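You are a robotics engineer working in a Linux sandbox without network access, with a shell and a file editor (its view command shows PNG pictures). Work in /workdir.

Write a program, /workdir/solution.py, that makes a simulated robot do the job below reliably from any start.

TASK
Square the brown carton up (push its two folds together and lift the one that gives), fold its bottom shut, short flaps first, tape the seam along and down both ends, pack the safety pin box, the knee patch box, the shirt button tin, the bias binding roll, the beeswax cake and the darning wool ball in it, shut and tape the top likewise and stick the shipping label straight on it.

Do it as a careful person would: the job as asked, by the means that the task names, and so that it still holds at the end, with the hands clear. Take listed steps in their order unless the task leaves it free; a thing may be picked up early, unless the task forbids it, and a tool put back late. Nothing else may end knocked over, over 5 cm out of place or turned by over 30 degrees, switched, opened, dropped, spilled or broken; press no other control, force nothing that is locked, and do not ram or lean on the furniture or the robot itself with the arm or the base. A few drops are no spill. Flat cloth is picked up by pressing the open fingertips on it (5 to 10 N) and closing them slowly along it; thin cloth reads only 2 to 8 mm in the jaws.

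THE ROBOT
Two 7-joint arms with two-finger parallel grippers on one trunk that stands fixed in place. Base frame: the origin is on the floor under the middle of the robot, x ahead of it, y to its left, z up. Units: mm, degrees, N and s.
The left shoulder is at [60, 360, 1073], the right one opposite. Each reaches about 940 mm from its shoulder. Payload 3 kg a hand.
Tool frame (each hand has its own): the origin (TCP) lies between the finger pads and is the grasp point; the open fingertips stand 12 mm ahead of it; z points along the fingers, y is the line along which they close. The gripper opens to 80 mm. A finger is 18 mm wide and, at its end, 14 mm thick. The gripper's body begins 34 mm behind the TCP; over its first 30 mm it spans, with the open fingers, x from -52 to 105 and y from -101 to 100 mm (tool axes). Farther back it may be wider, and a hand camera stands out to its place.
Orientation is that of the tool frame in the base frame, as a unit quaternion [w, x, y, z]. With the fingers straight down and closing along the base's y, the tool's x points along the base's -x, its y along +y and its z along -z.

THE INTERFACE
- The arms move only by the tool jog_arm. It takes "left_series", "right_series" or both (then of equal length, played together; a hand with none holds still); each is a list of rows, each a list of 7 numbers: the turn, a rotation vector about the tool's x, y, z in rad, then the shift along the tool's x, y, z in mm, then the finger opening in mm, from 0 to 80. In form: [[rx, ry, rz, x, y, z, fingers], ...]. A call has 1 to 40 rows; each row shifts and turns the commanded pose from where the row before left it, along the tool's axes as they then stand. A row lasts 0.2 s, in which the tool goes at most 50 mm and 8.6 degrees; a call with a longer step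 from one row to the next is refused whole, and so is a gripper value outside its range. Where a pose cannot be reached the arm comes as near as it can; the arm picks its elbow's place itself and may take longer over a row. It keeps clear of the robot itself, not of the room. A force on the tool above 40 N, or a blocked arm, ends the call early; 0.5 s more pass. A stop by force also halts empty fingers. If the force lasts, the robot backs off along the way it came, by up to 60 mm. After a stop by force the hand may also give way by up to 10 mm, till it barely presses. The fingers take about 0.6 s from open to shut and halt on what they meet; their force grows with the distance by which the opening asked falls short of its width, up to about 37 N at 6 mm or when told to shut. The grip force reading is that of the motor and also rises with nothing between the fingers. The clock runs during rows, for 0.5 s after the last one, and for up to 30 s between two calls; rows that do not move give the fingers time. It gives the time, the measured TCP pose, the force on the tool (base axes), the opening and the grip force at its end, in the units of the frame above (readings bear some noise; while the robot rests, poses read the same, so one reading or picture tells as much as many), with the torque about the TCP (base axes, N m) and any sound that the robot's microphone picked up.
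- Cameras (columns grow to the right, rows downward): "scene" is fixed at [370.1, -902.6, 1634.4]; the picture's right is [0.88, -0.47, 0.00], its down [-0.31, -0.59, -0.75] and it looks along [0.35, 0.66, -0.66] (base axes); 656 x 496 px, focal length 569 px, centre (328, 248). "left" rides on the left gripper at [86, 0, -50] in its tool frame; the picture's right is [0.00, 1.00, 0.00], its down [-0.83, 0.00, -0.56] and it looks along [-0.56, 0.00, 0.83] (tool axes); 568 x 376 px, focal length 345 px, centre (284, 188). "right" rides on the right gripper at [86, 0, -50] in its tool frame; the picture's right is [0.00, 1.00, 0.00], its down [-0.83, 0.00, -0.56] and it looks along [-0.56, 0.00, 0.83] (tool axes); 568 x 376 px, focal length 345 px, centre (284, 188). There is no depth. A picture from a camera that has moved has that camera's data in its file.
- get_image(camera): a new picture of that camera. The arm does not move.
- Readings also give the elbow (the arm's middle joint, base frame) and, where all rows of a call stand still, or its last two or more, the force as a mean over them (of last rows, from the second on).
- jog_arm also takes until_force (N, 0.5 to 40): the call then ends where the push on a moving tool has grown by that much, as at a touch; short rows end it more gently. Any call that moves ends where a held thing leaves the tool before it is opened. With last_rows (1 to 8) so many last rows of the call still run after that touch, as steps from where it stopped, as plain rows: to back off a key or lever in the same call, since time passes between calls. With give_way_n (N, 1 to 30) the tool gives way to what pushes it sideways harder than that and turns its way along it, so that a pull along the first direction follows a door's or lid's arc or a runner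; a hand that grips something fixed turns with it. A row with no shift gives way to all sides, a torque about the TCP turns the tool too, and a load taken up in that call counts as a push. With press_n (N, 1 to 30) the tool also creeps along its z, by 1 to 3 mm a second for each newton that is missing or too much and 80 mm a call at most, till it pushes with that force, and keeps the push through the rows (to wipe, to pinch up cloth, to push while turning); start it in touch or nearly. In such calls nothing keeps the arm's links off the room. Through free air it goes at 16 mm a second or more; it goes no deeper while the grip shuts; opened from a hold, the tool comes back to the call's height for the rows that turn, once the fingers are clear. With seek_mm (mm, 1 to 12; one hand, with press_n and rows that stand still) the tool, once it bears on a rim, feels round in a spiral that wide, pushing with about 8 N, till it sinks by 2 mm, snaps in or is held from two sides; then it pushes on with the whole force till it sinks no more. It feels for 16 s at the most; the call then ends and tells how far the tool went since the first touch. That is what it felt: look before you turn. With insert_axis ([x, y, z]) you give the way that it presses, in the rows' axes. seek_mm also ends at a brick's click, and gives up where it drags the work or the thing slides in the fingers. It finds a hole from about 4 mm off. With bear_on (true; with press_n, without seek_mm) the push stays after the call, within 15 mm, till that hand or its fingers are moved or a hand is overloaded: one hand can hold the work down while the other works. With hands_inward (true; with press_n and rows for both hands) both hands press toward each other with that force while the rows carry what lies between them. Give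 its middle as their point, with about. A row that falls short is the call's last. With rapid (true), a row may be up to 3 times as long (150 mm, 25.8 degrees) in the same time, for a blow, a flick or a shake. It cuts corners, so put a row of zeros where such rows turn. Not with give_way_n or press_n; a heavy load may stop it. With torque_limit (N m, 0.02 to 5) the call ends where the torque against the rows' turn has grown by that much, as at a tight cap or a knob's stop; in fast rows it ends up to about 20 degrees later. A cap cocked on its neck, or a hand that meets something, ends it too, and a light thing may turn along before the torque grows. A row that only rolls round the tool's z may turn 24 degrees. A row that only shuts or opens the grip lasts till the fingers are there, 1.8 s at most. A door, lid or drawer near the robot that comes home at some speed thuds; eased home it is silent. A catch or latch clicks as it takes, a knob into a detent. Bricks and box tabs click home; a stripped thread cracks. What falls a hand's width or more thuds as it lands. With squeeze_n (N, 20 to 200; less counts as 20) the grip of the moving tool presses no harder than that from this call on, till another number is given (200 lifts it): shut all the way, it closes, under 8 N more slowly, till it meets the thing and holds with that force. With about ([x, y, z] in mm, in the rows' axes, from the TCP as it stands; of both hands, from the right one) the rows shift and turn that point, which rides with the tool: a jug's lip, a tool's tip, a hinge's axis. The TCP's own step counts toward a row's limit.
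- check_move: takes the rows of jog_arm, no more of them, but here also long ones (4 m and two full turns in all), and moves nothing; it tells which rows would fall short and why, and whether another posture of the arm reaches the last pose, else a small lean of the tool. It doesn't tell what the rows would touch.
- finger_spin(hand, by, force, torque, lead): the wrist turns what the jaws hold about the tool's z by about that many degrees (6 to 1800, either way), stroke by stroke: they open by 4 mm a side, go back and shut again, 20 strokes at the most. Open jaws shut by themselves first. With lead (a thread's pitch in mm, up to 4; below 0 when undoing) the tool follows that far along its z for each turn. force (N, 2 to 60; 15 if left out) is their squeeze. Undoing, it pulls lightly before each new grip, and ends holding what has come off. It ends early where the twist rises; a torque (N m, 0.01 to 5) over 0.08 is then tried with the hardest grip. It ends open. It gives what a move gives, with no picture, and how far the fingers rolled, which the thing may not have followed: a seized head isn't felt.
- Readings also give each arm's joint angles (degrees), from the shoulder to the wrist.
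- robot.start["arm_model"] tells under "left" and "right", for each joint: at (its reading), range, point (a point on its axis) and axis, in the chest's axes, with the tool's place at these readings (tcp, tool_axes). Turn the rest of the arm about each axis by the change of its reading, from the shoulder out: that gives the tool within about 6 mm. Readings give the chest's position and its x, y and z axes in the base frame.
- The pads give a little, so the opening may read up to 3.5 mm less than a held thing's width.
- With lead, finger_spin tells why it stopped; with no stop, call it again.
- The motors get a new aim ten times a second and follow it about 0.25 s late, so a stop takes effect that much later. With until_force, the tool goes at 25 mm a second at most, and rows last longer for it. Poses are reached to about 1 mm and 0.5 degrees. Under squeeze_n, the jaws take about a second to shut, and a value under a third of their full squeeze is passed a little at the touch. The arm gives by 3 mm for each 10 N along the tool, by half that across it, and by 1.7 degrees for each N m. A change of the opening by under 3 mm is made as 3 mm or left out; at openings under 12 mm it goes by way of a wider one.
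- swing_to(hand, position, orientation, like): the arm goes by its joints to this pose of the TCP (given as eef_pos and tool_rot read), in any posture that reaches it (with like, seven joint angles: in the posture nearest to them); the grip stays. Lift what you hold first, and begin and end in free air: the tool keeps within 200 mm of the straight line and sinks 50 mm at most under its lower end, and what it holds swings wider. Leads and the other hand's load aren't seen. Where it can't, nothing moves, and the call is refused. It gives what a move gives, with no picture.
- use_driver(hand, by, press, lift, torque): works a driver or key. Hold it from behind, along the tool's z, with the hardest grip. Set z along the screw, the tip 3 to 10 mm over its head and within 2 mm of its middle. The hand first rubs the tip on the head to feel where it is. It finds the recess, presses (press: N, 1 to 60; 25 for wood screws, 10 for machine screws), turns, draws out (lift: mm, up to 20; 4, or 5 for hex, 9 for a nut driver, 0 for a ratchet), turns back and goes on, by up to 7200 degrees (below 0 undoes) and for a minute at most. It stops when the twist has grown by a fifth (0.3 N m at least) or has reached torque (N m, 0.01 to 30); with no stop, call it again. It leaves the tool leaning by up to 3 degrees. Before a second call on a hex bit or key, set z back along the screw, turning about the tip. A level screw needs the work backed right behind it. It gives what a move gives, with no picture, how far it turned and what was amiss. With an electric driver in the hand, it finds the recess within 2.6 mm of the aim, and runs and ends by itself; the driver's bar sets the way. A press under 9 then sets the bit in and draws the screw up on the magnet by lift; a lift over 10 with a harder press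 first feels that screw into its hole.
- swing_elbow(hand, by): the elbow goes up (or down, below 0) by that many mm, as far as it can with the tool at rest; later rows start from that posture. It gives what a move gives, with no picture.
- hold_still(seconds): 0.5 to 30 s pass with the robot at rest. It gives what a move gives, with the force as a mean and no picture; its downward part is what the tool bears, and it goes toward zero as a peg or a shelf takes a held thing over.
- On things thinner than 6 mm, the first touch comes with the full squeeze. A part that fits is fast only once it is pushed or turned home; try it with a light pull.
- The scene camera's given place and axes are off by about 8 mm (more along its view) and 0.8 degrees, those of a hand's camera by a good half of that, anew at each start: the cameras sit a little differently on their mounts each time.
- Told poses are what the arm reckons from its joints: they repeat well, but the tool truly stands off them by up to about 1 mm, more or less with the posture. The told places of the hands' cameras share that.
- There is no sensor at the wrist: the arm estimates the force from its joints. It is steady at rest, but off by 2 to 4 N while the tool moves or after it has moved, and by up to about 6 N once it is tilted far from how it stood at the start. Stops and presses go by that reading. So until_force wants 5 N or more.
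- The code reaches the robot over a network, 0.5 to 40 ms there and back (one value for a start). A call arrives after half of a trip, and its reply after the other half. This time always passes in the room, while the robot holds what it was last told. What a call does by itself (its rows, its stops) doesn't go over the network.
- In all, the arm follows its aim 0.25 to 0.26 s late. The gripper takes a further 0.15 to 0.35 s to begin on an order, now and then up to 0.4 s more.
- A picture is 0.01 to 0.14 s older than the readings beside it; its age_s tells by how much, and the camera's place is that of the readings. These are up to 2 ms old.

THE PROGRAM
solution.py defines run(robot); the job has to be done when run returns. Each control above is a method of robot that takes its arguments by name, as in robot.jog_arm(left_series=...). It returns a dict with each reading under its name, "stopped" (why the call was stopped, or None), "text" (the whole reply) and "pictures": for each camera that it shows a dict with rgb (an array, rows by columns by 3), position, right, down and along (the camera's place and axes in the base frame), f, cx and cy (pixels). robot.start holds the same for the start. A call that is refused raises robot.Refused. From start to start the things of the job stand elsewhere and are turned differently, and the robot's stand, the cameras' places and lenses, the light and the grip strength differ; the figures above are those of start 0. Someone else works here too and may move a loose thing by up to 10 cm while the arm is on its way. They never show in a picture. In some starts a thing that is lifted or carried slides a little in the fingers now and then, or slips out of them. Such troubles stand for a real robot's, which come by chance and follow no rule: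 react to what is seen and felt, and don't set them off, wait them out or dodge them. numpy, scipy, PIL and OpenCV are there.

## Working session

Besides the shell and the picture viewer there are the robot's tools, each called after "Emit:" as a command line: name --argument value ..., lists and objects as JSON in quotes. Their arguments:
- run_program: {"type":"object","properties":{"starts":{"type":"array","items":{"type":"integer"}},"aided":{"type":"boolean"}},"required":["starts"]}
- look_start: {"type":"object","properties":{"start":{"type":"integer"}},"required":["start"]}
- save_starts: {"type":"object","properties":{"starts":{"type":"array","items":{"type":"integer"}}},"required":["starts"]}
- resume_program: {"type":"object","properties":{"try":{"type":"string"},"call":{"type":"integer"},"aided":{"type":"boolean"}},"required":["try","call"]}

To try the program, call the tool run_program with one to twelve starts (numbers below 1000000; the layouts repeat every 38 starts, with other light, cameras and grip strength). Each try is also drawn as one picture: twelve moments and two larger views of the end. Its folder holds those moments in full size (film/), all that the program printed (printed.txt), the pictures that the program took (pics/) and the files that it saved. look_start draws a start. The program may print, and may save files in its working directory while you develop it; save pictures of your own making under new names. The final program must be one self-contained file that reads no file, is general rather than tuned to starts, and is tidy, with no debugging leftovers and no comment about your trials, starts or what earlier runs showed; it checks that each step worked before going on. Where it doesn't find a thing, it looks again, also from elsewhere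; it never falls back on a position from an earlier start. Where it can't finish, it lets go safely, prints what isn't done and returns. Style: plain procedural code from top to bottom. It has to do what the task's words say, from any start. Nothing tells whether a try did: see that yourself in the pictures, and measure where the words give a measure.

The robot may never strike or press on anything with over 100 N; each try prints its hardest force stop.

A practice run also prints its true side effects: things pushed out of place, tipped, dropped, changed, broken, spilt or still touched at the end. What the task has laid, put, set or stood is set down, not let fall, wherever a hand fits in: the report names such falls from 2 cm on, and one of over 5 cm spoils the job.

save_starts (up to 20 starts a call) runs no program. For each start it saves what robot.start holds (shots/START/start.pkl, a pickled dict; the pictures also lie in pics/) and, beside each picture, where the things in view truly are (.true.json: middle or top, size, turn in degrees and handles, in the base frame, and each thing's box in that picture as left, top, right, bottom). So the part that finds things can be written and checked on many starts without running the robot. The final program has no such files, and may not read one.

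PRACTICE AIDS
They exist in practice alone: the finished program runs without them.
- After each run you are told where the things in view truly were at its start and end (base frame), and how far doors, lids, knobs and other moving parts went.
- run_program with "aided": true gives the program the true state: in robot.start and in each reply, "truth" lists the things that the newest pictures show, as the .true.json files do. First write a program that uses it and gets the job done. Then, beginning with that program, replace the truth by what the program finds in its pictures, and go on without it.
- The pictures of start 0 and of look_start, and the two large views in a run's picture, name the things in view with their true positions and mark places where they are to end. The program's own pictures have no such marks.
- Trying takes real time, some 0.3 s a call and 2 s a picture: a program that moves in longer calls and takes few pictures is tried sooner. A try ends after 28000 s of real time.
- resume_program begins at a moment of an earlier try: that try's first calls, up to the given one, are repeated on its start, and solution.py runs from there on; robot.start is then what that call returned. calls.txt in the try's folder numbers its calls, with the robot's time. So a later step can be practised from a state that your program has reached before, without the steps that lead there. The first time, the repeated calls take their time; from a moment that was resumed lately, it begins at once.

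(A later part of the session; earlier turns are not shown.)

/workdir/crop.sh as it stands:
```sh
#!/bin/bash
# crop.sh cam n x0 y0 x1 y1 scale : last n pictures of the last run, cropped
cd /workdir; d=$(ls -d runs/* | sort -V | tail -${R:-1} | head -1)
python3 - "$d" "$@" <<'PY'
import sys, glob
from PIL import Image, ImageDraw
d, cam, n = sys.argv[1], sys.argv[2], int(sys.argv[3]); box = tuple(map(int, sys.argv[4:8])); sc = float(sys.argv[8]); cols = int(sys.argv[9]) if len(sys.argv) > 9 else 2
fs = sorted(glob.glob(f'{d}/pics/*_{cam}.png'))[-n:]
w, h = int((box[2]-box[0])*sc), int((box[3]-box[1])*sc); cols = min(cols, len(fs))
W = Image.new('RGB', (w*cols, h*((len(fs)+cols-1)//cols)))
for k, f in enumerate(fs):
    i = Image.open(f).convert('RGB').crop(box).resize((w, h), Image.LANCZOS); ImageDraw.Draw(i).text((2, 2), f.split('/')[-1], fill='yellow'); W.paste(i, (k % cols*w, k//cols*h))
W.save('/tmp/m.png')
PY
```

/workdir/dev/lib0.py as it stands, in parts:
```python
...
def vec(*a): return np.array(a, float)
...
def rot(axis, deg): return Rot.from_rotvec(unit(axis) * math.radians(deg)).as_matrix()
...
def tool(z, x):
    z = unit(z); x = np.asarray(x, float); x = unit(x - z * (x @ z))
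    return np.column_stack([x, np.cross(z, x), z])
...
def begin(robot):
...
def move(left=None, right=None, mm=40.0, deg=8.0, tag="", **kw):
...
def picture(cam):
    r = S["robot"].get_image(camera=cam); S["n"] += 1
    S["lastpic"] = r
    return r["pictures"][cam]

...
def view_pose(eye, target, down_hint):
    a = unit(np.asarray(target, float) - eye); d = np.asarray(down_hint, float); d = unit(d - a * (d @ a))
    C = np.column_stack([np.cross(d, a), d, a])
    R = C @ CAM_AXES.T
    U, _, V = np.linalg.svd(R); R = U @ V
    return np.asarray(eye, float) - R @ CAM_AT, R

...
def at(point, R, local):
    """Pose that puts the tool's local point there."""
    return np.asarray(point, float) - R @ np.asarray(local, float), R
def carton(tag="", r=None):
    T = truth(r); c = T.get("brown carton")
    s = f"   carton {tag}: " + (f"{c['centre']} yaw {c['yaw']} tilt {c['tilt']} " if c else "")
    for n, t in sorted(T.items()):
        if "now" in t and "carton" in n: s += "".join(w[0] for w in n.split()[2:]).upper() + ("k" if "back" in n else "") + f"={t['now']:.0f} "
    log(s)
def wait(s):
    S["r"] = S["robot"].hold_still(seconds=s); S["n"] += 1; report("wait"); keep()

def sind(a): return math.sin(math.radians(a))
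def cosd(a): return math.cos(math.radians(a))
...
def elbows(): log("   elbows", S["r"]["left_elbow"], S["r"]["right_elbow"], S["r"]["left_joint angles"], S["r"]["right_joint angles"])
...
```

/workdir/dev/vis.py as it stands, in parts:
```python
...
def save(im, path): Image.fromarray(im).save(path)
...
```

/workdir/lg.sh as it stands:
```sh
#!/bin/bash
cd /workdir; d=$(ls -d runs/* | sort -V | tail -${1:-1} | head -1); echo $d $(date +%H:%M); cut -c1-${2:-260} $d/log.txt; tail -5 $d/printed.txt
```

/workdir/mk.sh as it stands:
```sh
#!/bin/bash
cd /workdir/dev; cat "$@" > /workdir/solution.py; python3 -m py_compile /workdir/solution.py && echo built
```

View /workdir/start0/pics/000_scene.png

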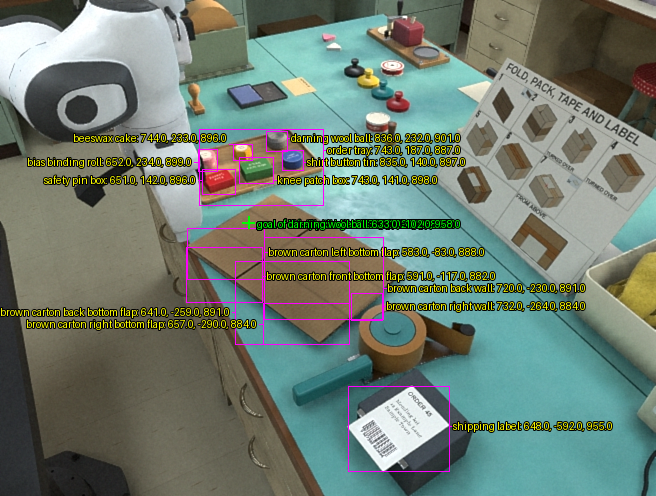

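```bash
cd /workdir; for r in 028 029 030 031 032 033 034 035 036; do echo "#### $r"; sed -n '/^RESUME = (/,$p' runs/${r}_start8/solution.py | grep -v "^def go\|begin(robot)" | cut -c1-200; sed -e 's/|l [^|]*|/|/' runs/${r}_start8/log.txt | cut -c1-150 | grep -v "gun \|elbows" | tail -22; done | head -330
```

```text
#### 028
RESUME = ("024_start8", 84)
C = vec(633, 23, 1051); e = rot(Z, 3) @ Y; l = rot(Z, 3) @ X
def G(a, h, beta): return at(C + e * a + Z * h, tool(l, e * cosd(beta) + Z * sind(beta)), vec(-200.5, -31.5, 13))
B = lambda a, b, h: C + e * a + l * b + Z * h
    move(right=[G(108, 9, 10)], deg=4); elbows()
    R = tool(-Z, e); R1 = rot(Y, -25) @ R
    move(left=[(vec(600, 560, 1300), R1), (vec(620, 300, 1320), R1), (vec(640, 60, 1290), R1), (B(-10, 0, 120), R), (B(-10, 0, 25), R)]); elbows()
    move(left=[(B(-10, 0, 9), R)], mm=4); shot("anchored")
    move(right=[G(113.5 - 3 + 13 * sind(t), -3 + 12 * cosd(t), 10) for t in (0, 30, 60, 90)], mm=4); carton()
    move(right=[G(122, -25, 15)], mm=4); carton()
    move(right=[G(122, -55, 20)], mm=4); shot("down"); elbows()
    for beta in (30, 40):
        move(right=[G(122, -55, beta)], deg=2); carton(beta)
    move(right=[G(150, -55, 30)], mm=5); shot("off")
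    move(right=[G(175, -55, 30)], mm=5)
    move(right=[G(190, -55, 30)], mm=5)
    move(right=[G(205, -55, 30)], mm=5)
    move(left=[(B(-10, 0, 120), R), (vec(640, 60, 1290), R1), (vec(620, 300, 1320), R1), (vec(600, 560, 1300), R1)])
    move(right=[G(205, 50, 30), G(0, 60, 60), G(-200, 60, 90)])
    swing("left", *view_pose(vec(560, 370, 1100), vec(630, 130, 1020), -Z)); picture("left")
[85]  t=160 |r 604,321,1123.2 e=2.8/0.7 F=0.2,0.7,-3.1 g=22.2 <heard: rip>
[86]  t=165 |r 604,322,1123.1 e=2.8/0.7 F=0.8,1.2,-0.6 g=22.2 <left hand out of reach, approached as far as the arm can: row 11 (row 11: joint 7 at it
   carton abort: [556.0, 19.0, 1001.0] yaw -87.0 tilt 90 BBFk=90 BWk=91 FBF=90 
#### 029
RESUME = ("024_start8", 84)
C = vec(633, 23, 1051); e = rot(Z, 3) @ Y; l = rot(Z, 3) @ X
def G(a, h, beta): return at(C + e * a + Z * h, tool(l, e * cosd(beta) + Z * sind(beta)), vec(-200.5, -31.5, 13))
B = lambda a, b, h: C + e * a + l * b + Z * h
    move(right=[G(108, 9, 10)], deg=4); elbows()
    R = tool(-Z, e); R1 = rot(Y, -25) @ R
    move(left=[(vec(600, 560, 1300), R1), (vec(620, 300, 1320), R1), (vec(640, 60, 1290), R1), (B(-10, 0, 120), R), (B(-10, 0, 25), R)]); elbows()
    move(left=[(B(-10, 0, 9), R)], mm=4); shot("anchored")
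    move(right=[G(113.5 - 3 + 13 * sind(t), -3 + 12 * cosd(t), 10) for t in (0, 30, 60, 90)], mm=4); carton()
    move(right=[G(122, -25, 15)], mm=4); carton()
    move(right=[G(122, -55, 20)], mm=4); shot("down"); elbows()
    for beta in (30, 40):
        move(right=[G(122, -55, beta)], deg=2); carton(beta)
    move(right=[G(150, -55, 30)], mm=5); shot("off")
    move(right=[G(175, -55, 30)], mm=5)
    move(right=[G(190, -55, 30)], mm=5)
    move(right=[G(205, -55, 30)], mm=5)
    move(left=[(B(-10, 0, 120), R), (vec(640, 60, 1290), R1), (vec(620, 300, 1320), R1), (vec(600, 560, 1300), R1)])
    move(right=[G(205, 50, 30), G(0, 60, 60), G(-200, 60, 90)])
    swing("left", *view_pose(vec(560, 370, 1100), vec(630, 130, 1020), -Z)); picture("left")
[85]  t=160 |r 604,321,1123.2 e=2.8/0.7 F=0.2,0.7,-3.1 g=22.2 <heard: rip>
[86]  t=169 |r 604,322,1123.3 e=2.6/0.7 F=1.7,0.6,-1.2 g=22.2
[87]  t=170 |r 603,322,1123.2 e=2.8/0.7 F=0.6,0.5,-1.2 g=22.2
[88]  t=172 |r 604,322,1123.4 e=2.6/0.7 F=0.5,1.0,-1.0 g=22.2
   carton anchored: [556.0, 19.0, 1001.0] yaw -87.0 tilt 90 BBFk=90 BWk=91 FBF=90 FTF=0 RBF=90 RTF=1 RW=89 
[90]  t=174 |r 603,338,1110.9 e=3.0/0.7 F=0.4,1.6,-5.2 g=22.0
   carton : [556.0, 7.0, 1001.0] yaw -87.0 tilt 90 BBFk=90 BWk=91 FBF=90 FTF=0 RBF=90 RW=89 
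[91]  t=175 |r 603,329,1105.4 e=3.2/0.5 F=0.5,1.7,-7.2 g=22.0
   carton : [556.0, 7.0, 1001.0] yaw -87.0 tilt 90 BBFk=90 BWk=91 FBF=90 FTF=0 RBF=90 RW=89 
[92]  t=176 |r 604,322,1091.0 e=3.2/0.3 F=1.0,0.5,-7.1 g=22.0
   carton down: [556.0, 7.0, 1001.0] yaw -87.0 tilt 90 BBFk=90 BWk=91 FBF=90 FTF=0 RBF=90 RW=89 
[94]  t=178 |r 605,302,1120.5 e=3.1/0.6 F=1.2,1.8,-7.2 g=22.0
   carton 30: [556.0, 7.0, 1001.0] yaw -87.0 tilt 90 BBFk=90 BWk=91 FBF=90 FTF=0 RBF=90 RW=89 
[95]  t=179 |r 606,278,1145.4 e=3.6/0.4 F=0.2,1.2,-5.8 g=22.0
   carton 40: [556.0, 7.0, 1001.0] yaw -87.0 tilt 90 BBFk=90 BWk=91 FBF=90 FTF=0 RBF=90 RW=89 
[96]  t=182 |r 603,329,1121.0 e=2.6/0.2 F=0.9,1.9,-6.0 g=22.0
   carton off: [556.0, 7.0, 1001.0] yaw -87.0 tilt 90 BBFk=89 BWk=91 FBF=90 FTF=0 RBF=90 RW=89 
[98]  t=184 |r 602,354,1120.2 e=3.5/0.2 F=0.5,0.0,-5.6 g=22.0 <heard: snap>
[99]  t=185 |r 601,369,1120.4 e=3.4/0.4 F=0.9,0.0,-5.8 g=22.0
[100]  t=186 |r 601,370,1120.5 e=14.9/0.4 F=1.7,0.8,-6.7 g=22.0 <right hand out of reach, approached as far as the arm can: row 1 (row 1: the arm is s
   carton abort: [556.0, 7.0, 1001.0] yaw -87.0 tilt 90 BBFk=89 BWk=91 FBF=90 FTF=0 RBF=90 RW=89 
#### 030
RESUME = ("029_start8", 88)
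C = vec(633, 23, 1051); e = rot(Z, 3) @ Y; l = rot(Z, 3) @ X
def G(a, h, beta): return at(C + e * a + Z * h, tool(l, e * cosd(beta) + Z * sind(beta)), vec(-200.5, -31.5, 13))
B = lambda a, b, h: C + e * a + l * b + Z * h
    R = tool(-Z, e); R1 = rot(Y, -25) @ R
    move(left=[(B(-10, 0, 6), R)], mm=4); carton()
    move(left=[(B(-10, 0, 3), R)], mm=4); carton()
    move(right=[G(113.5 - 1 + 13 * sind(t), -1 + 12 * cosd(t), 20) for t in (0, 30, 60, 90)], mm=4); carton()
    move(right=[G(124, -25, 25)], mm=4); carton()
    move(right=[G(124, -55, 30)], mm=4); shot("down"); elbows()
    for beta in (40, 50, 55, 60, 65, 70):
        move(right=[G(max(124, 113.5 - 11 * cosd(beta) + 28 * sind(beta) - 2), -55, beta)], deg=2); carton(beta)
    move(right=[G(150, -55, 70)], mm=5); shot("off")
    move(right=[G(175, -55, 60)], mm=5)
    move(right=[G(190, -55, 50)], mm=5)
    move(right=[G(205, -55, 45)], mm=5)
    move(right=[G(190, -55, 20)], mm=5)
    move(left=[(B(-10, 0, 120), R), (vec(640, 60, 1290), R1), (vec(620, 300, 1320), R1), (vec(600, 560, 1300), R1)])
    move(right=[G(170, 50, 20), G(0, 60, 60), G(-200, 60, 90)])
    swing("left", *view_pose(vec(560, 370, 1100), vec(630, 130, 1020), -Z)); picture("left")
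[89]  t=172 |r 603,322,1123.3 e=2.7/0.7 F=0.7,0.7,-1.0 g=22.2
   carton : [556.0, 19.0, 1001.0] yaw -87.0 tilt 90 BBFk=90 BWk=91 FBF=90 FTF=0 RBF=90 RW=89 
[90]  t=173 |r 603,322,1123.3 e=2.7/0.6 F=0.8,0.3,-1.3 g=22.2
   carton : [556.0, 19.0, 1001.0] yaw -87.0 tilt 90 BBFk=90 BWk=91 FBF=90 FTF=0 RBF=90 RW=89 
[91]  t=176 |r 604,325,1144.6 e=3.6/1.1 F=1.3,0.4,-6.5 g=22.0
   carton : [557.0, 19.0, 1001.0] yaw -87.0 tilt 90 BBFk=90 BWk=91 FBF=90 FTF=0 RBF=90 RW=89 
[92]  t=178 |r 604,315,1137.0 e=2.6/0.3 F=1.0,3.1,-5.6 g=22.0
   carton : [557.0, 19.0, 1001.0] yaw -87.0 tilt 90 BBFk=90 BWk=91 FBF=90 FTF=0 RBF=90 RW=89 
[93]  t=179 |r 605,304,1120.8 e=2.9/0.5 F=0.4,2.9,-5.2 g=22.0
   carton down: [557.0, 19.0, 1001.0] yaw -87.0 tilt 90 BBFk=90 BWk=91 FBF=90 FTF=0 RBF=90 RTF=1 RW=89 
[95]  t=181 |r 606,280,1146.8 e=2.3/0.3 F=-0.3,3.5,-6.9 g=22.0
   carton 40: [557.0, 19.0, 1001.0] yaw -87.0 tilt 90 BBFk=90 BWk=91 FBF=90 FTF=0 RBF=90 RTF=1 RW=89 
[96]  t=182 |r 607,254,1167.7 e=2.5/0.3 F=0.3,3.3,-6.6 g=22.0
   carton 50: [557.0, 19.0, 1001.0] yaw -87.0 tilt 90 BBFk=90 BWk=91 FBF=90 FTF=0 RBF=90 RTF=1 RW=89 
[97]  t=184 |r 605,244,1177.9 e=6.3/0.7 F=-0.6,12.1,-2.9 g=22.0
   carton 55: [556.0, 17.0, 1001.0] yaw -87.0 tilt 90 BBFk=90 BWk=91 FBF=90 FTF=0 RBF=90 RW=89 
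[98]  t=187 |r 602,235,1188.7 e=12.3/1.1 F=-1.8,22.1,2.0 g=22.0
   carton 60: [555.0, 14.0, 1001.0] yaw -88.0 tilt 90 BBFk=90 BWk=91 FBF=90 FTF=1 RBF=90 RW=89 
[99]  t=187 |r 602,235,1188.9 e=25.5/5.2 F=-1.9,22.0,1.9 g=22.0 <right hand out of reach, approached as far as the arm can: row 1 (row 1: the arm woul
   carton abort: [555.0, 14.0, 1001.0] yaw -88.0 tilt 90 BBFk=90 BWk=91 FBF=90 FTF=1 RBF=90 RW=89 
#### 031
RESUME = ("030_start8", 90)
C = vec(633, 23, 1051); e = rot(Z, 3) @ Y; l = rot(Z, 3) @ X
def G(a, h, beta): return at(C + e * a + Z * h, tool(l, e * cosd(beta) + Z * sind(beta)), vec(-200.5, -31.5, 13))
B = lambda a, b, h: C + e * a + l * b + Z * h
    R = tool(-Z, e); R1 = rot(Y, -25) @ R
    move(right=[G(113.5 - 1 + 13 * sind(t), -1 + 12 * cosd(t), 30) for t in (0, 30, 60, 90)], mm=4); carton()
    f0 = force("left")[1]; a = 125.5
    while force("left")[1] > f0 - 3 and a > 108:
        a -= 2; move(right=[G(a, -2, 30)])
    log("a", a)
    move(right=[G(a, -25, 30)], mm=4); carton()
    move(right=[G(a, -50, 30)], mm=4); shot("down"); elbows()
    move(right=[G(a, -50, 38)], deg=2)
    move(right=[G(a, -50, 45)], deg=2)
    for a in (135, 150, 165, 180, 195, 210): move(right=[G(a, -50, 45)], mm=5)
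    move(right=[G(190, -50, 20)], mm=5)
    move(left=[(B(-10, 0, 120), R), (vec(640, 60, 1290), R1), (vec(620, 300, 1320), R1), (vec(600, 560, 1300), R1)])
    move(right=[G(170, 50, 20), G(0, 60, 60), G(-200, 60, 90)])
    swing("left", *view_pose(vec(560, 370, 1100), vec(630, 130, 1020), -Z)); picture("left")
[94]  t=181 |r 604,301,1173.1 e=4.1/0.9 F=0.2,5.3,-6.5 g=22.0
[95]  t=182 |r 604,300,1174.4 e=3.8/1.0 F=0.3,5.6,-6.7 g=22.2 <heard: rip>
[96]  t=182 |r 605,298,1173.5 e=3.9/1.0 F=0.5,5.8,-6.7 g=22.5
[97]  t=183 |r 604,296,1174.0 e=4.4/1.0 F=1.0,6.8,-6.5 g=22.8
[98]  t=184 |r 604,294,1173.8 e=4.1/1.2 F=0.5,6.5,-6.3 g=23.0
[99]  t=184 |r 605,292,1173.7 e=4.1/1.1 F=1.0,5.9,-6.4 g=23.2
[100]  t=185 |r 604,290,1173.5 e=4.4/1.1 F=0.4,6.0,-5.8 g=23.5 <heard: rip>
a 107.5
[101]  t=187 |r 604,290,1151.5 e=3.8/1.0 F=-0.4,5.4,-5.2 g=23.5 <heard: rip>
   carton : [557.0, 19.0, 1001.0] yaw -87.0 tilt 90 BBFk=90 BWk=91 FBF=90 FTF=0 RBF=90 RW=89 
[102]  t=189 |r 604,289,1126.2 e=3.8/1.1 F=0.6,5.4,-5.7 g=23.5
   carton down: [556.0, 19.0, 1001.0] yaw -87.0 tilt 90 BBFk=90 BWk=91 FBF=90 FTF=0 RBF=90 RTF=1 RW=89 
[104]  t=190 |r 606,269,1146.7 e=2.9/0.8 F=0.6,5.3,-6.8 g=23.5
[105]  t=191 |r 607,251,1163.5 e=2.8/0.6 F=1.0,5.6,-6.5 g=23.5 <heard: snap>
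[106]  t=193 |r 606,276,1162.3 e=2.8/0.4 F=1.8,0.3,-7.1 g=23.5
[107]  t=194 |r 606,291,1162.6 e=2.5/0.5 F=0.6,0.3,-6.4 g=23.5
[108]  t=195 |r 605,306,1162.2 e=2.9/0.5 F=0.0,0.1,-6.5 g=23.5
[109]  t=197 |r 604,321,1162.1 e=3.0/0.4 F=0.5,1.2,-6.7 g=23.5
[110]  t=198 |r 603,336,1162.7 e=2.4/0.5 F=0.2,0.7,-7.7 g=23.5
[111]  t=199 |r 602,350,1162.6 e=2.7/0.4 F=1.3,1.9,-7.4 g=23.5
[112]  t=201 |r 600,370,1124.8 e=32.2/11.0 F=1.7,0.9,-6.5 g=23.5 <right hand out of reach, approached as far as the arm can: row 10 (row 10: the arm i
   carton abort: [556.0, 18.0, 1001.0] yaw -87.0 tilt 90 BBFk=90 BWk=91 FBF=90 FTF=0 RBF=90 RTF=1 RW=89 
#### 032
RESUME = ("031_start8", 111)
C = vec(633, 22, 1051); e = rot(Z, 3) @ Y; l = rot(Z, 3) @ X
def G(a, h, beta): return at(C + e * a + Z * h, tool(l, e * cosd(beta) + Z * sind(beta)), vec(-200.5, -31.5, 13))
B = lambda a, b, h: C + e * a + l * b + Z * h
    R = tool(-Z, e); R1 = rot(Y, -25) @ R
    move(right=[G(150, -50, 30), G(150, -40, 15)], mm=10)
    move(left=[(B(-10, 0, 120), R), (vec(640, 60, 1290), R1), (vec(620, 300, 1320), R1), (vec(600, 560, 1300), R1)])
    c = vec(729, -338, 0); gx = rot(Z, 7) @ X; gy = np.cross(Z, gx)
    Rg = tool(-Z, -gx); P = c - gx * 60 - gy * 18
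    move(right=[G(140, 50, 20), G(0, 70, 40), G(-300, 70, 40), (P + Z * 1100, Rg)], deg=6)
    swing("left", *view_pose(vec(560, 370, 1100), vec(630, 130, 1020), -Z)); picture("left"); shot("over")
    move(right=[(P + Z * 960, Rg)], mm=20); picture("right"); gun()
    move(right=[(P + Z * 940, Rg)], mm=5); picture("right"); gun()
    move(right=[(P + Z * 922, Rg)], mm=5); picture("right"); gun()
    move(right=[(None, None, 60)] * 4 + [(P + Z * 1050, Rg)]); shot("laid")
    def H(side, t, roll, d, h):
        z = -side * e
        base = tool(z * cosd(t) - Z * sind(t), -Z)
        if roll >= 180: base = tool(z * cosd(t) - Z * sind(t), Z)
        elif roll > 0: base = rot(e, roll) @ base
        return (*at(vec(C[0], C[1], h) + side * e * (113.5 + d), base, vec(0, 0, 12)), 80)
    both = lambda L, **k: move(left=[H(1, *w) for w in L], right=[H(-1, *w) for w in L], **k)
    both([(50, 0, 40, 1080), (50, 0, 30, 1005)]); shot("flip ready")
    both([(50, 0, 10, 1005)], mm=5); carton()
    both([(50, 0, 5, 1005)], mm=2); carton()
    both([(50, 0, 3, 1005)], mm=2); carton()
    both([(50, 0, 3, 1100)], mm=15); shot("lifted")
    both([(t, 0, -4 + 9 * sind(t), 1100) for t in (40, 30, 20, 10, 0)], deg=4); shot("level"); elbows()
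    both([(0, r, -4, 1100) for r in range(15, 91, 15)], deg=8); shot("half"); elbows()
    both([(0, r, -4, 1100) for r in range(105, 181, 15)], deg=8); shot("turned"); elbows()
[112]  t=202 |r 602,355,1091.1 e=2.6/0.4 F=1.1,0.5,-6.4 g=23.5
[113]  t=206 |r 602,355,1090.2 e=3.4/0.4 F=1.4,1.7,-7.0 g=23.5
[114]  t=214 |r 649,-245,1193.8 e=120.9/68.4 F=0.8,-0.6,-7.3 g=22.0 <right hand out of reach, approached as far as the arm can: row 29 (row 29: joint 
   carton abort: [556.0, 19.0, 1001.0] yaw -87.0 tilt 90 BBFk=90 BWk=91 FBF=90 RBF=90 RTF=1 RW=89 
#### 033
RESUME = ("032_start8", 113)
C = vec(633, 22, 1051); e = rot(Z, 3) @ Y; l = rot(Z, 3) @ X
def G(a, h, beta): return at(C + e * a + Z * h, tool(l, e * cosd(beta) + Z * sind(beta)), vec(-200.5, -31.5, 13))
B = lambda a, b, h: C + e * a + l * b + Z * h
    R = tool(-Z, e); R1 = rot(Y, -25) @ R
    c = vec(729, -338, 0); gx = rot(Z, 7) @ X; gy = np.cross(Z, gx)
    Rg = tool(-Z, -gx); P = c - gx * 60 - gy * 18
    move(right=[G(140, 50, 20), G(0, 70, 10), (vec(580, 50, 1180), tool(-Z, e)), (vec(600, -200, 1180), Rg), (P + Z * 1100, Rg)], deg=6); elbows()
    swing("left", *view_pose(vec(560, 370, 1100), vec(630, 130, 1020), -Z)); picture("left"); shot("over")
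    move(right=[(P + Z * 960, Rg)], mm=20); picture("right"); gun()
    move(right=[(P + Z * 940, Rg)], mm=5); picture("right"); gun()
    move(right=[(P + Z * 922, Rg)], mm=5); picture("right"); gun()
    move(right=[(None, None, 60)] * 4 + [(P + Z * 1050, Rg)]); shot("laid")
    def H(side, t, roll, d, h):
        z = -side * e
        base = tool(z * cosd(t) - Z * sind(t), -Z)
        if roll >= 180: base = tool(z * cosd(t) - Z * sind(t), Z)
        elif roll > 0: base = rot(e, roll) @ base
        return (*at(vec(C[0], C[1], h) + side * e * (113.5 + d), base, vec(0, 0, 12)), 80)
    both = lambda L, **k: move(left=[H(1, *w) for w in L], right=[H(-1, *w) for w in L], **k)
    both([(50, 0, 40, 1080), (50, 0, 30, 1005)]); shot("flip ready")
    both([(50, 0, 10, 1005)], mm=5); carton()
    both([(50, 0, 5, 1005)], mm=2); carton()
    both([(50, 0, 3, 1005)], mm=2); carton()
    both([(50, 0, 3, 1100)], mm=15); shot("lifted")
    both([(t, 0, -4 + 9 * sind(t), 1100) for t in (40, 30, 20, 10, 0)], deg=4); shot("level"); elbows()
    both([(0, r, -4, 1100) for r in range(15, 91, 15)], deg=8); shot("half"); elbows()
    both([(0, r, -4, 1100) for r in range(105, 181, 15)], deg=8); shot("turned"); elbows()
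[114]  t=212 |r 582,33,1178.3 e=267.8/87.8 F=-0.7,0.3,-5.0 g=22.0 <right hand out of reach, approached as far as the arm can: row 25 (row 25: joint 7 
   carton abort: [556.0, 19.0, 1001.0] yaw -87.0 tilt 90 BBFk=90 BWk=91 FBF=90 FTF=0 RBF=90 RTF=1 RW=89 
#### 034
RESUME = ("032_start8", 113)
C = vec(633, 22, 1051); e = rot(Z, 3) @ Y; l = rot(Z, 3) @ X
def G(a, h, beta): return at(C + e * a + Z * h, tool(l, e * cosd(beta) + Z * sind(beta)), vec(-200.5, -31.5, 13))
B = lambda a, b, h: C + e * a + l * b + Z * h
    R = tool(-Z, e); R1 = rot(Y, -25) @ R
    c = vec(729, -338, 0); gx = rot(Z, 7) @ X; gy = np.cross(Z, gx)
    Rg = tool(-Z, -gx); P = c - gx * 60 - gy * 18
    move(right=[G(140, 50, 20), G(0, 70, 45), G(-230, 40, 85)], deg=6); elbows()
    swing("right", P + Z * 1200, Rg, like=[5, 10, 0, 100, 0, 70, 0]); elbows()
    swing("left", *view_pose(vec(560, 370, 1100), vec(630, 130, 1020), -Z)); picture("left"); shot("over")
    move(right=[(P + Z * 960, Rg)], mm=20); picture("right"); gun()
    move(right=[(P + Z * 940, Rg)], mm=5); picture("right"); gun()
    move(right=[(P + Z * 922, Rg)], mm=5); picture("right"); gun()
    move(right=[(None, None, 60)] * 4 + [(P + Z * 1050, Rg)]); shot("laid")
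    def H(side, t, roll, d, h):
        z = -side * e
        base = tool(z * cosd(t) - Z * sind(t), -Z)
        if roll >= 180: base = tool(z * cosd(t) - Z * sind(t), Z)
        elif roll > 0: base = rot(e, roll) @ base
        return (*at(vec(C[0], C[1], h) + side * e * (113.5 + d), base, vec(0, 0, 12)), 80)
    both = lambda L, **k: move(left=[H(1, *w) for w in L], right=[H(-1, *w) for w in L], **k)
    both([(50, 0, 40, 1080), (50, 0, 30, 1005)]); shot("flip ready")
    both([(50, 0, 10, 1005)], mm=5); carton()
    both([(50, 0, 5, 1005)], mm=2); carton()
    both([(50, 0, 3, 1005)], mm=2); carton()
    both([(50, 0, 3, 1100)], mm=15); shot("lifted")
    both([(t, 0, -4 + 9 * sind(t), 1100) for t in (40, 30, 20, 10, 0)], deg=4); shot("level"); elbows()
    both([(0, r, -4, 1100) for r in range(15, 91, 15)], deg=8); shot("half"); elbows()
    both([(0, r, -4, 1100) for r in range(105, 181, 15)], deg=8); shot("turned"); elbows()
[114]  t=211 |r 634,-223,1291.5 e=2.5/0.4 F=1.2,0.8,-6.6 g=22.0
#### 035
RESUME = ("034_start8", 114)
C = vec(633, 22, 1051); e = rot(Z, 3) @ Y; l = rot(Z, 3) @ X
def G(a, h, beta): return at(C + e * a + Z * h, tool(l, e * cosd(beta) + Z * sind(beta)), vec(-200.5, -31.5, 13))
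B = lambda a, b, h: C + e * a + l * b + Z * h
    R = tool(-Z, e); R1 = rot(Y, -25) @ R
    c = vec(729, -338, 0); gx = rot(Z, 7) @ X; gy = np.cross(Z, gx)
    Rg = tool(-Z, -gx); P = c - gx * 60 - gy * 18
    move(right=[(P + Z * 1200, Rg)], deg=6); elbows()
    swing("left", *view_pose(vec(560, 370, 1100), vec(630, 130, 1020), -Z)); picture("left"); shot("over")
    move(right=[(P + Z * 960, Rg)], mm=20); picture("right"); gun()
    move(right=[(P + Z * 940, Rg)], mm=5); picture("right"); gun()
    move(right=[(P + Z * 922, Rg)], mm=5); picture("right"); gun()
    move(right=[(None, None, 60)] * 4 + [(P + Z * 1050, Rg)]); shot("laid")
    def H(side, t, roll, d, h):
        z = -side * e
        base = tool(z * cosd(t) - Z * sind(t), -Z)
        if roll >= 180: base = tool(z * cosd(t) - Z * sind(t), Z)
        elif roll > 0: base = rot(e, roll) @ base
        return (*at(vec(C[0], C[1], h) + side * e * (113.5 + d), base, vec(0, 0, 12)), 80)
    both = lambda L, **k: move(left=[H(1, *w) for w in L], right=[H(-1, *w) for w in L], **k)
    both([(50, 0, 40, 1080), (50, 0, 30, 1005)]); shot("flip ready")
    both([(50, 0, 10, 1005)], mm=5); carton()
    both([(50, 0, 5, 1005)], mm=2); carton()
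    both([(50, 0, 3, 1005)], mm=2); carton()
    both([(50, 0, 3, 1100)], mm=15); shot("lifted")
    both([(t, 0, -4 + 9 * sind(t), 1100) for t in (40, 30, 20, 10, 0)], deg=4); shot("level"); elbows()
    both([(0, r, -4, 1100) for r in range(15, 91, 15)], deg=8); shot("half"); elbows()
    both([(0, r, -4, 1100) for r in range(105, 181, 15)], deg=8); shot("turned"); elbows()
[115]  t=218 |r 673,-364,1198.6 e=2.1/0.5 F=-0.1,1.4,-4.6 g=22.0
[116] swing t=222 |r 673,-364,1198.4 e=2.3/0.6 F=1.0,0.0,-4.6 g=22.0
   carton over: [556.0, 19.0, 1001.0] yaw -87.0 tilt 90 BBFk=90 FBF=90 LBF=90 LTF=-1 LW=89 
[119]  t=225 |r 672,-364,958.3 e=2.3/0.5 F=-0.4,-0.8,-4.3 g=22.0
[121]  t=227 |r 673,-365,939.9 e=2.4/0.9 F=-1.3,0.4,-1.9 g=22.0
[123]  t=228 |r 672,-365,921.8 e=1.9/0.6 F=-1.1,-0.4,-1.0 g=22.0
[125]  t=231 |r 673,-364,1049.2 e=1.8/0.5 F=-0.1,-0.4,-2.1 g=60.0
   carton laid: [556.0, 19.0, 1001.0] yaw -87.0 tilt 90 LBF=90 LTF=-1 LW=89 RW=89 
[127]  t=233 |r 645,-159,1084.7 e=76.6/7.8 F=0.9,0.1,-0.1 g=80.0 <left hand out of reach, approached as far as the arm can: row 11 (row 11: joint 7 at
   carton abort: [556.0, 19.0, 1001.0] yaw -87.0 tilt 90 BBFk=90 BWk=91 FBF=90 LBF=90 LTF=-1 LW=89 RW=89 
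#### 036
RESUME = ("035_start8", 126)
C = vec(633, 22, 1051); e = rot(Z, 3) @ Y; l = rot(Z, 3) @ X
def G(a, h, beta): return at(C + e * a + Z * h, tool(l, e * cosd(beta) + Z * sind(beta)), vec(-200.5, -31.5, 13))
B = lambda a, b, h: C + e * a + l * b + Z * h
    R = tool(-Z, e); R1 = rot(Y, -25) @ R
    c = vec(729, -338, 0); gx = rot(Z, 7) @ X; gy = np.cross(Z, gx)
    Rg = tool(-Z, -gx); P = c - gx * 60 - gy * 18
    def H(side, t, roll, d, h):
        z = -side * e
        base = tool(z * cosd(t) - Z * sind(t), -Z)
        if roll >= 180: base = tool(z * cosd(t) - Z * sind(t), Z)
        elif roll > 0: base = rot(e, roll) @ base
        return (*at(vec(C[0], C[1], h) + side * e * (113.5 + d), base, vec(0, 0, 12)), 80)
    both = lambda L, **k: move(left=[H(1, *w) for w in L], right=[H(-1, *w) for w in L], **k)
    both([(50, 0, 40, 1080), (50, 0, 30, 1005)]); shot("flip ready")
    both([(50, 0, 10, 1005)], mm=5); carton()
    both([(50, 0, 5, 1005)], mm=2); carton()
    both([(50, 0, 3, 1005)], mm=2); carton()
    both([(50, 0, 3, 1100)], mm=15); shot("lifted")
    both([(t, 0, -4 + 9 * sind(t), 1100) for t in (40, 30, 20, 10, 0)], deg=4); shot("level"); elbows()
    both([(0, r, -4, 1100) for r in range(15, 91, 15)], deg=8); shot("half"); elbows()
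    both([(0, r, -4, 1100) for r in range(105, 181, 15)], deg=8); shot("turned"); elbows()
    both([(t, 180, -4 + 9 * sind(t), 1100) for t in (10, 20, 30, 40, 45)], deg=4); shot("tilted"); elbows()
    both([(45, 180, 2.4, 960)], mm=20); carton()
    both([(45, 180, 2.4, 925)], mm=4); carton()
    both([(45, 180, 30, 930), (45, 180, 50, 1080)], mm=10); shot("flipped")
[127]  t=237 |r 641,-131,1012.9 e=2.1/0.3 F=1.1,1.5,-0.8 g=80.0
   carton flip ready: BBFk=90 BWk=91 FBF=90 RBF=90 RW=89 
[129]  t=238 |r 640,-110,1012.9 e=1.8/0.3 F=1.1,0.2,-0.7 g=80.0
   carton : BBFk=90 BWk=91 FBF=90 RBF=90 RW=89 
[130]  t=239 |r 640,-107,1012.7 e=3.1/0.3 F=0.2,-2.6,-0.5 g=80.0
   carton : BBFk=90 BWk=91 FBF=90 RBF=90 RW=89 
[131]  t=240 |r 642,-106,1012.9 e=5.0/0.3 F=0.5,-5.8,-0.6 g=80.0
   carton : BBFk=90 BWk=91 FBF=90 RBF=90 RW=89 
[132]  t=242 |r 640,-103,1106.7 e=2.8/0.4 F=0.8,0.7,-1.1 g=80.0
   carton lifted: BBFk=90 BWk=91 FBF=90 FTF=0 RTF=1 RW=89 
[134]  t=245 |r 640,-100,1098.0 e=2.5/0.5 F=2.6,2.7,0.3 g=80.0
   carton level: [557.0, 18.0, 1001.0] yaw -86.0 tilt 90 BBFk=90 BWk=91 FBF=90 FTF=0 
[136]  t=248 |r 641,-101,1099.2 e=2.4/0.4 F=2.7,0.6,2.3 g=79.5
   carton half: BBFk=90 BWk=91 FBF=90 RTF=1 
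[138]  t=251 |r 640,-100,1097.8 e=2.5/0.4 F=2.5,1.7,0.4 g=80.0
   carton turned: BBFk=90 BWk=91 FBF=90 RTF=1 
[140]  t=255 |r 641,-103,1107.0 e=2.2/0.3 F=1.4,-0.4,0.4 g=80.0
   carton tilted: BBFk=90 BTFk=-0 BWk=91 FBF=90 RTF=1 RW=89 
```

```bash
cd /workdir; ls runs/029_start8/pics runs/029_start8/film | head -50; cat runs/029_start8/printed.txt | tail -5; python3 - <<'PYEOF'
from PIL import Image
import glob
fs=sorted(glob.glob('/workdir/runs/029_start8/pics/*_scene.png'))[-3:]
W=Image.new('RGB',(1500,600))
for k,f in enumerate(fs):
    W.paste(Image.open(f).crop((100,60,350,360)).resize((500,600),Image.LANCZOS),(k*500,0))
W.save('/tmp/m.png'); print(fs)
PYEOF
```

```text
runs/029_start8/film:
00_158s.png
01_158s.png
02_158s.png
03_169s.png
04_172s.png
05_172s.png
06_176s.png
07_176s.png
08_182s.png
09_186s.png
10_186s.png
11_186s.png

runs/029_start8/pics:
117_scene.json
117_scene.png
123_scene.json
123_scene.png
127_scene.json
127_scene.png
131_scene.json
131_scene.png
135_scene.json
135_scene.png
['/workdir/runs/029_start8/pics/127_scene.png', '/workdir/runs/029_start8/pics/131_scene.png', '/workdir/runs/029_start8/pics/135_scene.png']
```

View /tmp/m.png

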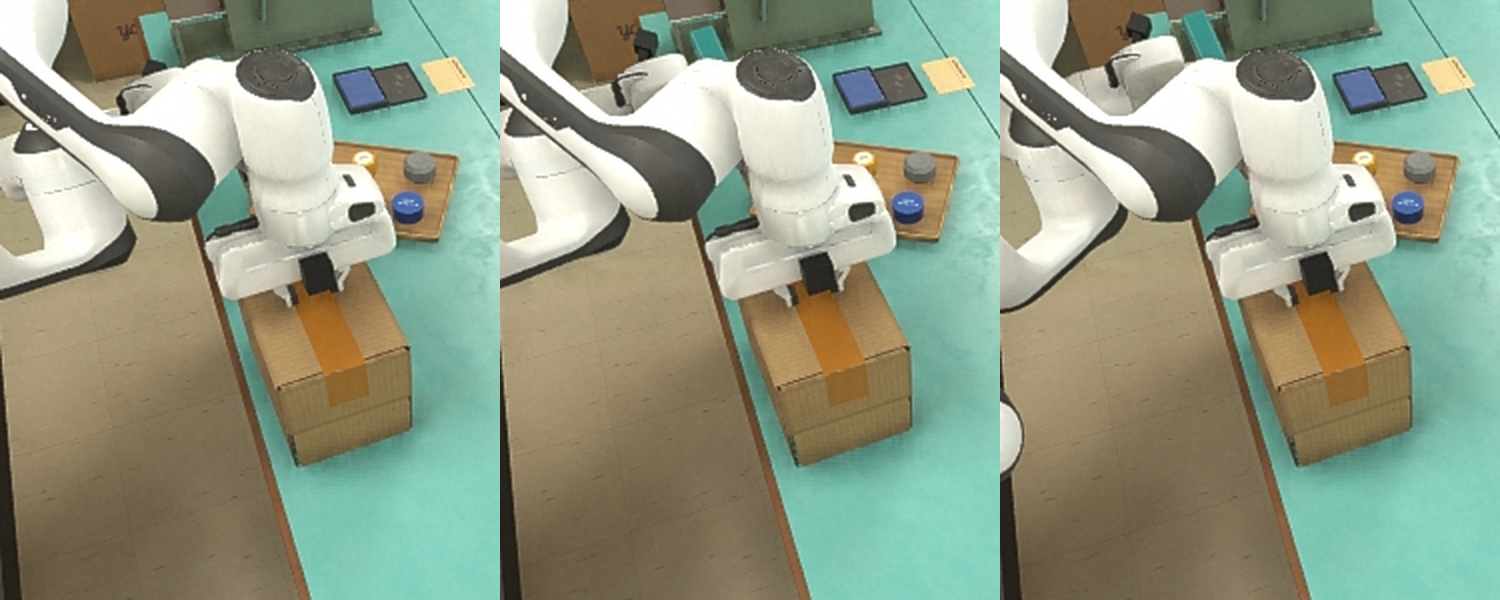

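```bash
cd /workdir; cat > dev/e43.py <<'PYEOF'
RESUME = ("055_start8", 262)
C = vec(639, 25, 971.5); e = rot(Z, .9) @ Y; l = rot(Z, .9) @ X
def go(robot):
    begin(robot)
    B = lambda a, b, h: C + e * a + l * b + Z * (h + 3.5)
    def G(a, h, beta): return at(B(a, 0, h), tool(l, e * cosd(beta) + Z * sind(beta)), vec(-185.5, -31.5, 14.5))
    move(right=[G(108, 13, 75)], deg=4); elbows()
    move(left=[view_pose(vec(720, 400, 1020), vec(640, 140, 950), -Z)]); picture("left")
    move(right=[G(113.5 + 15 * sind(t), 14 * cosd(t), 75) for t in (0, 30, 60)], mm=4); carton(); picture("left")
    for a, h in ((140, -10), (152, -25), (160, -40), (170, -50), (185, -55)):
        move(right=[G(a, h, 75)], mm=4); carton(); picture("left")
    wait(2); picture("left")
PYEOF
./mk.sh lib0.py e43.py
```

```text
built
```

Emit:
resume_program --try "055_start8" --call 262 --aided true

```text
start 8: the program ran to its end; ended at 587 s after 3 calls; force stops 0; side effects: kit gun is still touched; picture: runs/059_start8/film.png
truly, at the start (base frame, mm): brown carton middle [655.0, 56.0, 882.0], turned -54.0 degrees; safety pin box middle [681.0, 374.0, 896.0], turned -27.0 degrees; brown carton inside top [623.0, 33.0, 958.0], turned -54.0 degrees; knee patch box middle [760.0, 327.0, 898.0], turned -35.0 degrees; shirt button tin middle [839.0, 280.0, 897.0], turned -27.0 degrees; bias binding roll middle [728.0, 453.0, 899.0], turned -35.0 degrees; beeswax cake middle [807.0, 406.0, 896.0], turned -27.0 degrees; darning wool ball middle [886.0, 359.0, 901.0], turned -35.0 degrees; shipping label middle [669.0, -505.0, 955.0], turned -89.0 degrees; brown carton back bottom flap middle [675.0, -115.0, 891.0], turned to 0.0 degrees (shut 90.0, open 0.0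); brown carton front bottom flap middle [587.0, 7.0, 882.0], turned to 0.0 degrees (shut 90.0, open 0.0); brown carton left bottom flap middle [570.0, 37.0, 888.0], turned to 0.0 degrees (shut 90.0, open 0.0); brown carton back wall middle [743.0, -65.0, 891.0], turned to 178.0 degrees (shut 90.0, open 0.0); brown carton left wall middle [635.0, 84.0, 888.0], turned to 2.0 degrees (shut 90.0, open 0.0); teal tape gun middle [729.0, -338.0, 909.0], turned 7.0 degrees; brown carton back top flap middle [811.0, -16.0, 891.0], turned to 0.0 degrees (shut 90.0, open 0.0)
truly, at the end (base frame, mm): brown carton middle [716.0, 26.0, 928.0], turned -89.0 degrees; shipping label middle [669.0, -505.0, 955.0], turned -89.0 degrees; teal tape gun middle [638.0, 124.0, 1134.0], turned -88.0 degrees; order tray middle [784.0, 367.0, 887.0], turned -31.0 degrees; brown carton back top flap middle [601.0, 22.0, 974.0], turned to 90.0 degrees (shut 90.0, open 0.0); brown carton front top flap middle [678.0, 26.0, 973.0], turned to 90.0 degrees (shut 90.0, open 0.0); rubber stamp middle [718.0, 613.0, 919.0], turned -90.0 degrees; repair ticket middle [620.0, 610.0, 881.0], turned -90.0 degrees; brown carton back wall middle [563.0, 21.0, 928.0], turned to 90.9 degrees (shut 90.0, open 0.0); brown carton right top flap middle [640.0, -50.0, 970.0], turned to 89.7 degrees (shut 90.0, open 0.0); ink pad middle [900.0, 610.0, 888.0], turned -90.0 degrees; brown carton right wall middle [641.0, -88.0, 928.0], turned to 89.1 degrees (shut 90.0, open 0.0); gummed tape dispenser lever middle [755.0, 772.0, 1066.0], turned to -0.0 degrees (shut 0.0, open 65.0); repair ticket middle [1030.0, 610.0, 881.0], turned -90.0 degrees
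truly, parts that move: brown carton back bottom flap turns from 90 (shut) to 0 (open) degrees: 0 at the start, 0 to 0 on the way, 0 at the end; brown carton front bottom flap turns from 90 (shut) to 0 (open) degrees: 0 at the start, 0 to 0 on the way, 0 at the end; brown carton left bottom flap turns from 90 (shut) to 0 (open) degrees: 0 at the start, 0 to 0 on the way, 0 at the end; brown carton back wall turns from 90 (shut) to 0 (open) degrees: 178 at the start, 90.9 to 178 on the way, 90.9 at the end; brown carton left wall turns from 90 (shut) to 0 (open) degrees: 2 at the start, 2 to 89.1 on the way, 89.1 at the end; brown carton back top flap turns from 90 (shut) to 0 (open) degrees: 0 at the start, 0 to 90 on the way, 90 at the end; brown carton left top flap turns from 90 (shut) to 0 (open) degrees: 89.7 at the start, 89.7 to 89.7 on the way, 89.7 at the end; gummed tape dispenser lever turns from 0 (shut) to 65 (open) degrees: -0 at the start, -0 to -0 on the way, -0 at the end
```

```bash
cd /workdir; ./lg.sh 1 220; ./crop.sh left 8 130 30 440 330 1.2 4
```

```text
runs/059_start8 00:45
[263]  t=584 |l 618,560,1149.2 e=1.8/0.4 F=1.1,2.5,0.1 g=40.2 |r 624,151,1174.0 e=2.3/1.1 F=1.7,0.5,-6.4 g=22.0
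   elbows [188.2, 487.9, 1345.0] [308.2, -306.0, 1278.0] [-60.6, 20.8, 35.8, 86.7, 23.8, 94.1, 63.6] [-5.9, 45.7, 74.7, 102.2, -139.8, 81.6, -84.5]
[264]  t=587 |l 679,382,1004.9 e=75.6/17.3 F=1.5,4.8,-1.3 g=40.2 |r 624,151,1173.5 e=2.5/1.5 F=1.5,0.7,-6.3 g=22.0 <the left wrist leant on something, up to 51 N> <stopped in row 9 (left hand): the arm was blocked>
   carton abort: [716.0, 26.0, 928.0] yaw -89.0 tilt 90 BTFk=90 BWk=91 FTF=90 LTF=90 LW=89 RTF=90 RW=89 Traceback (most recent call last):
  File "<stdin>", line 6, in <module>
ZeroDivisionError: integer division or modulo by zero
```

View /tmp/m.png

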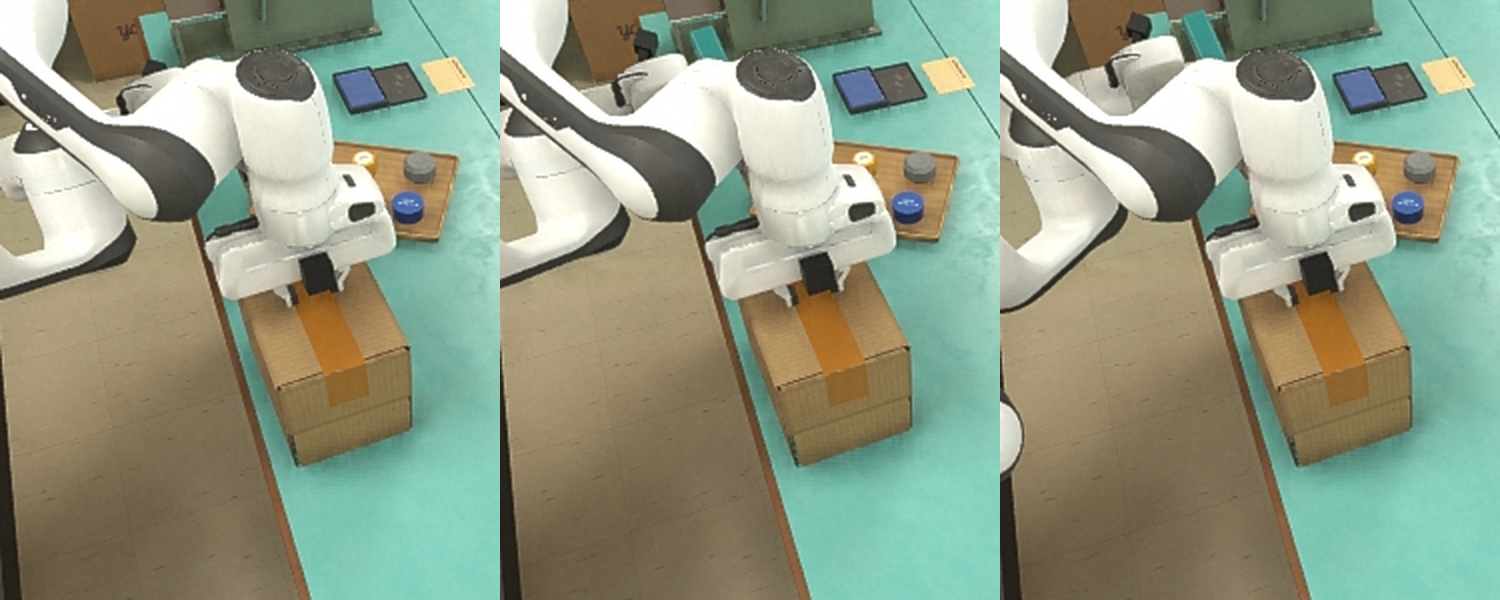

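```bash
cd /workdir; sed -i 's/move(left=\[view_pose(vec(720, 400, 1020), vec(640, 140, 950), -Z)\])/move(left=[(vec(690, 450, 1150), DOWN), view_pose(vec(720, 400, 1030), vec(640, 140, 950), Z)])/' dev/e43.py; ./mk.sh lib0.py e43.py
```

```text
built
```

Emit:
resume_program --try "055_start8" --call 262 --aided true

```text
start 8: the program ran to its end; ended at 602 s after 17 calls; force stops 0; side effects: kit gun is still touched; picture: runs/060_start8/film.png
truly, at the start (base frame, mm): brown carton middle [655.0, 56.0, 882.0], turned -54.0 degrees; safety pin box middle [681.0, 374.0, 896.0], turned -27.0 degrees; brown carton inside top [623.0, 33.0, 958.0], turned -54.0 degrees; knee patch box middle [760.0, 327.0, 898.0], turned -35.0 degrees; shirt button tin middle [839.0, 280.0, 897.0], turned -27.0 degrees; bias binding roll middle [728.0, 453.0, 899.0], turned -35.0 degrees; beeswax cake middle [807.0, 406.0, 896.0], turned -27.0 degrees; darning wool ball middle [886.0, 359.0, 901.0], turned -35.0 degrees; shipping label middle [669.0, -505.0, 955.0], turned -89.0 degrees; brown carton back bottom flap middle [675.0, -115.0, 891.0], turned to 0.0 degrees (shut 90.0, open 0.0); brown carton front bottom flap middle [587.0, 7.0, 882.0], turned to 0.0 degrees (shut 90.0, open 0.0); brown carton left bottom flap middle [570.0, 37.0, 888.0], turned to 0.0 degrees (shut 90.0, open 0.0); brown carton back wall middle [743.0, -65.0, 891.0], turned to 178.0 degrees (shut 90.0, open 0.0); brown carton left wall middle [635.0, 84.0, 888.0], turned to 2.0 degrees (shut 90.0, open 0.0); teal tape gun middle [729.0, -338.0, 909.0], turned 7.0 degrees; brown carton back top flap middle [811.0, -16.0, 891.0], turned to 0.0 degrees (shut 90.0,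 open 0.0)
truly, at the end (base frame, mm): brown carton middle [716.0, 26.0, 927.0], turned -89.0 degrees; shipping label middle [669.0, -505.0, 955.0], turned -89.0 degrees; teal tape gun middle [637.0, 200.0, 1068.0], turned -88.0 degrees; brown carton left top flap middle [639.0, 98.0, 970.0], turned to 89.7 degrees (shut 90.0, open 0.0); order tray middle [784.0, 367.0, 887.0], turned -31.0 degrees; brown carton left wall middle [638.0, 136.0, 928.0], turned to 89.1 degrees (shut 90.0, open 0.0); brown carton back top flap middle [601.0, 22.0, 974.0], turned to 90.0 degrees (shut 90.0, open 0.0); brown carton front top flap middle [679.0, 26.0, 973.0], turned to 90.0 degrees (shut 90.0, open 0.0); brown carton back wall middle [563.0, 21.0, 928.0], turned to 90.9 degrees (shut 90.0, open 0.0); brown carton front bottom flap middle [678.0, 26.0, 882.0], turned to 89.7 degrees (shut 90.0, open 0.0); brown carton right top flap middle [641.0, -50.0, 970.0], turned to 89.7 degrees (shut 90.0, open 0.0); repair ticket middle [620.0, 610.0, 881.0], turned -90.0 degrees; brown carton right wall middle [642.0, -88.0, 928.0], turned to 89.1 degrees (shut 90.0, open 0.0); ink pad middle [900.0, 610.0, 888.0], turned -90.0 degrees; paste dauber middle [1100.0, 220.0, 909.0], turned 90.0 degrees; paste pot middle [1110.0, 300.0, 894.0], turned -90.0 degrees
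truly, parts that move: brown carton back bottom flap turns from 90 (shut) to 0 (open) degrees: 0 at the start, 0 to 89.7 on the way, 89.7 at the end; brown carton front bottom flap turns from 90 (shut) to 0 (open) degrees: 0 at the start, 0 to 89.7 on the way, 89.7 at the end; brown carton left bottom flap turns from 90 (shut) to 0 (open) degrees: 0 at the start, 0 to 0 on the way, 0 at the end; brown carton back wall turns from 90 (shut) to 0 (open) degrees: 178 at the start, 90.9 to 178 on the way, 90.9 at the end; brown carton left wall turns from 90 (shut) to 0 (open) degrees: 2 at the start, 2 to 89.1 on the way, 89.1 at the end; brown carton back top flap turns from 90 (shut) to 0 (open) degrees: 0 at the start, 0 to 90 on the way, 90 at the end; brown carton left top flap turns from 90 (shut) to 0 (open) degrees: 89.7 at the start, 89.7 to 89.7 on the way, 89.7 at the end; gummed tape dispenser lever turns from 0 (shut) to 65 (open) degrees: -0 at the start, -0 to -0 on the way, -0 at the end
```

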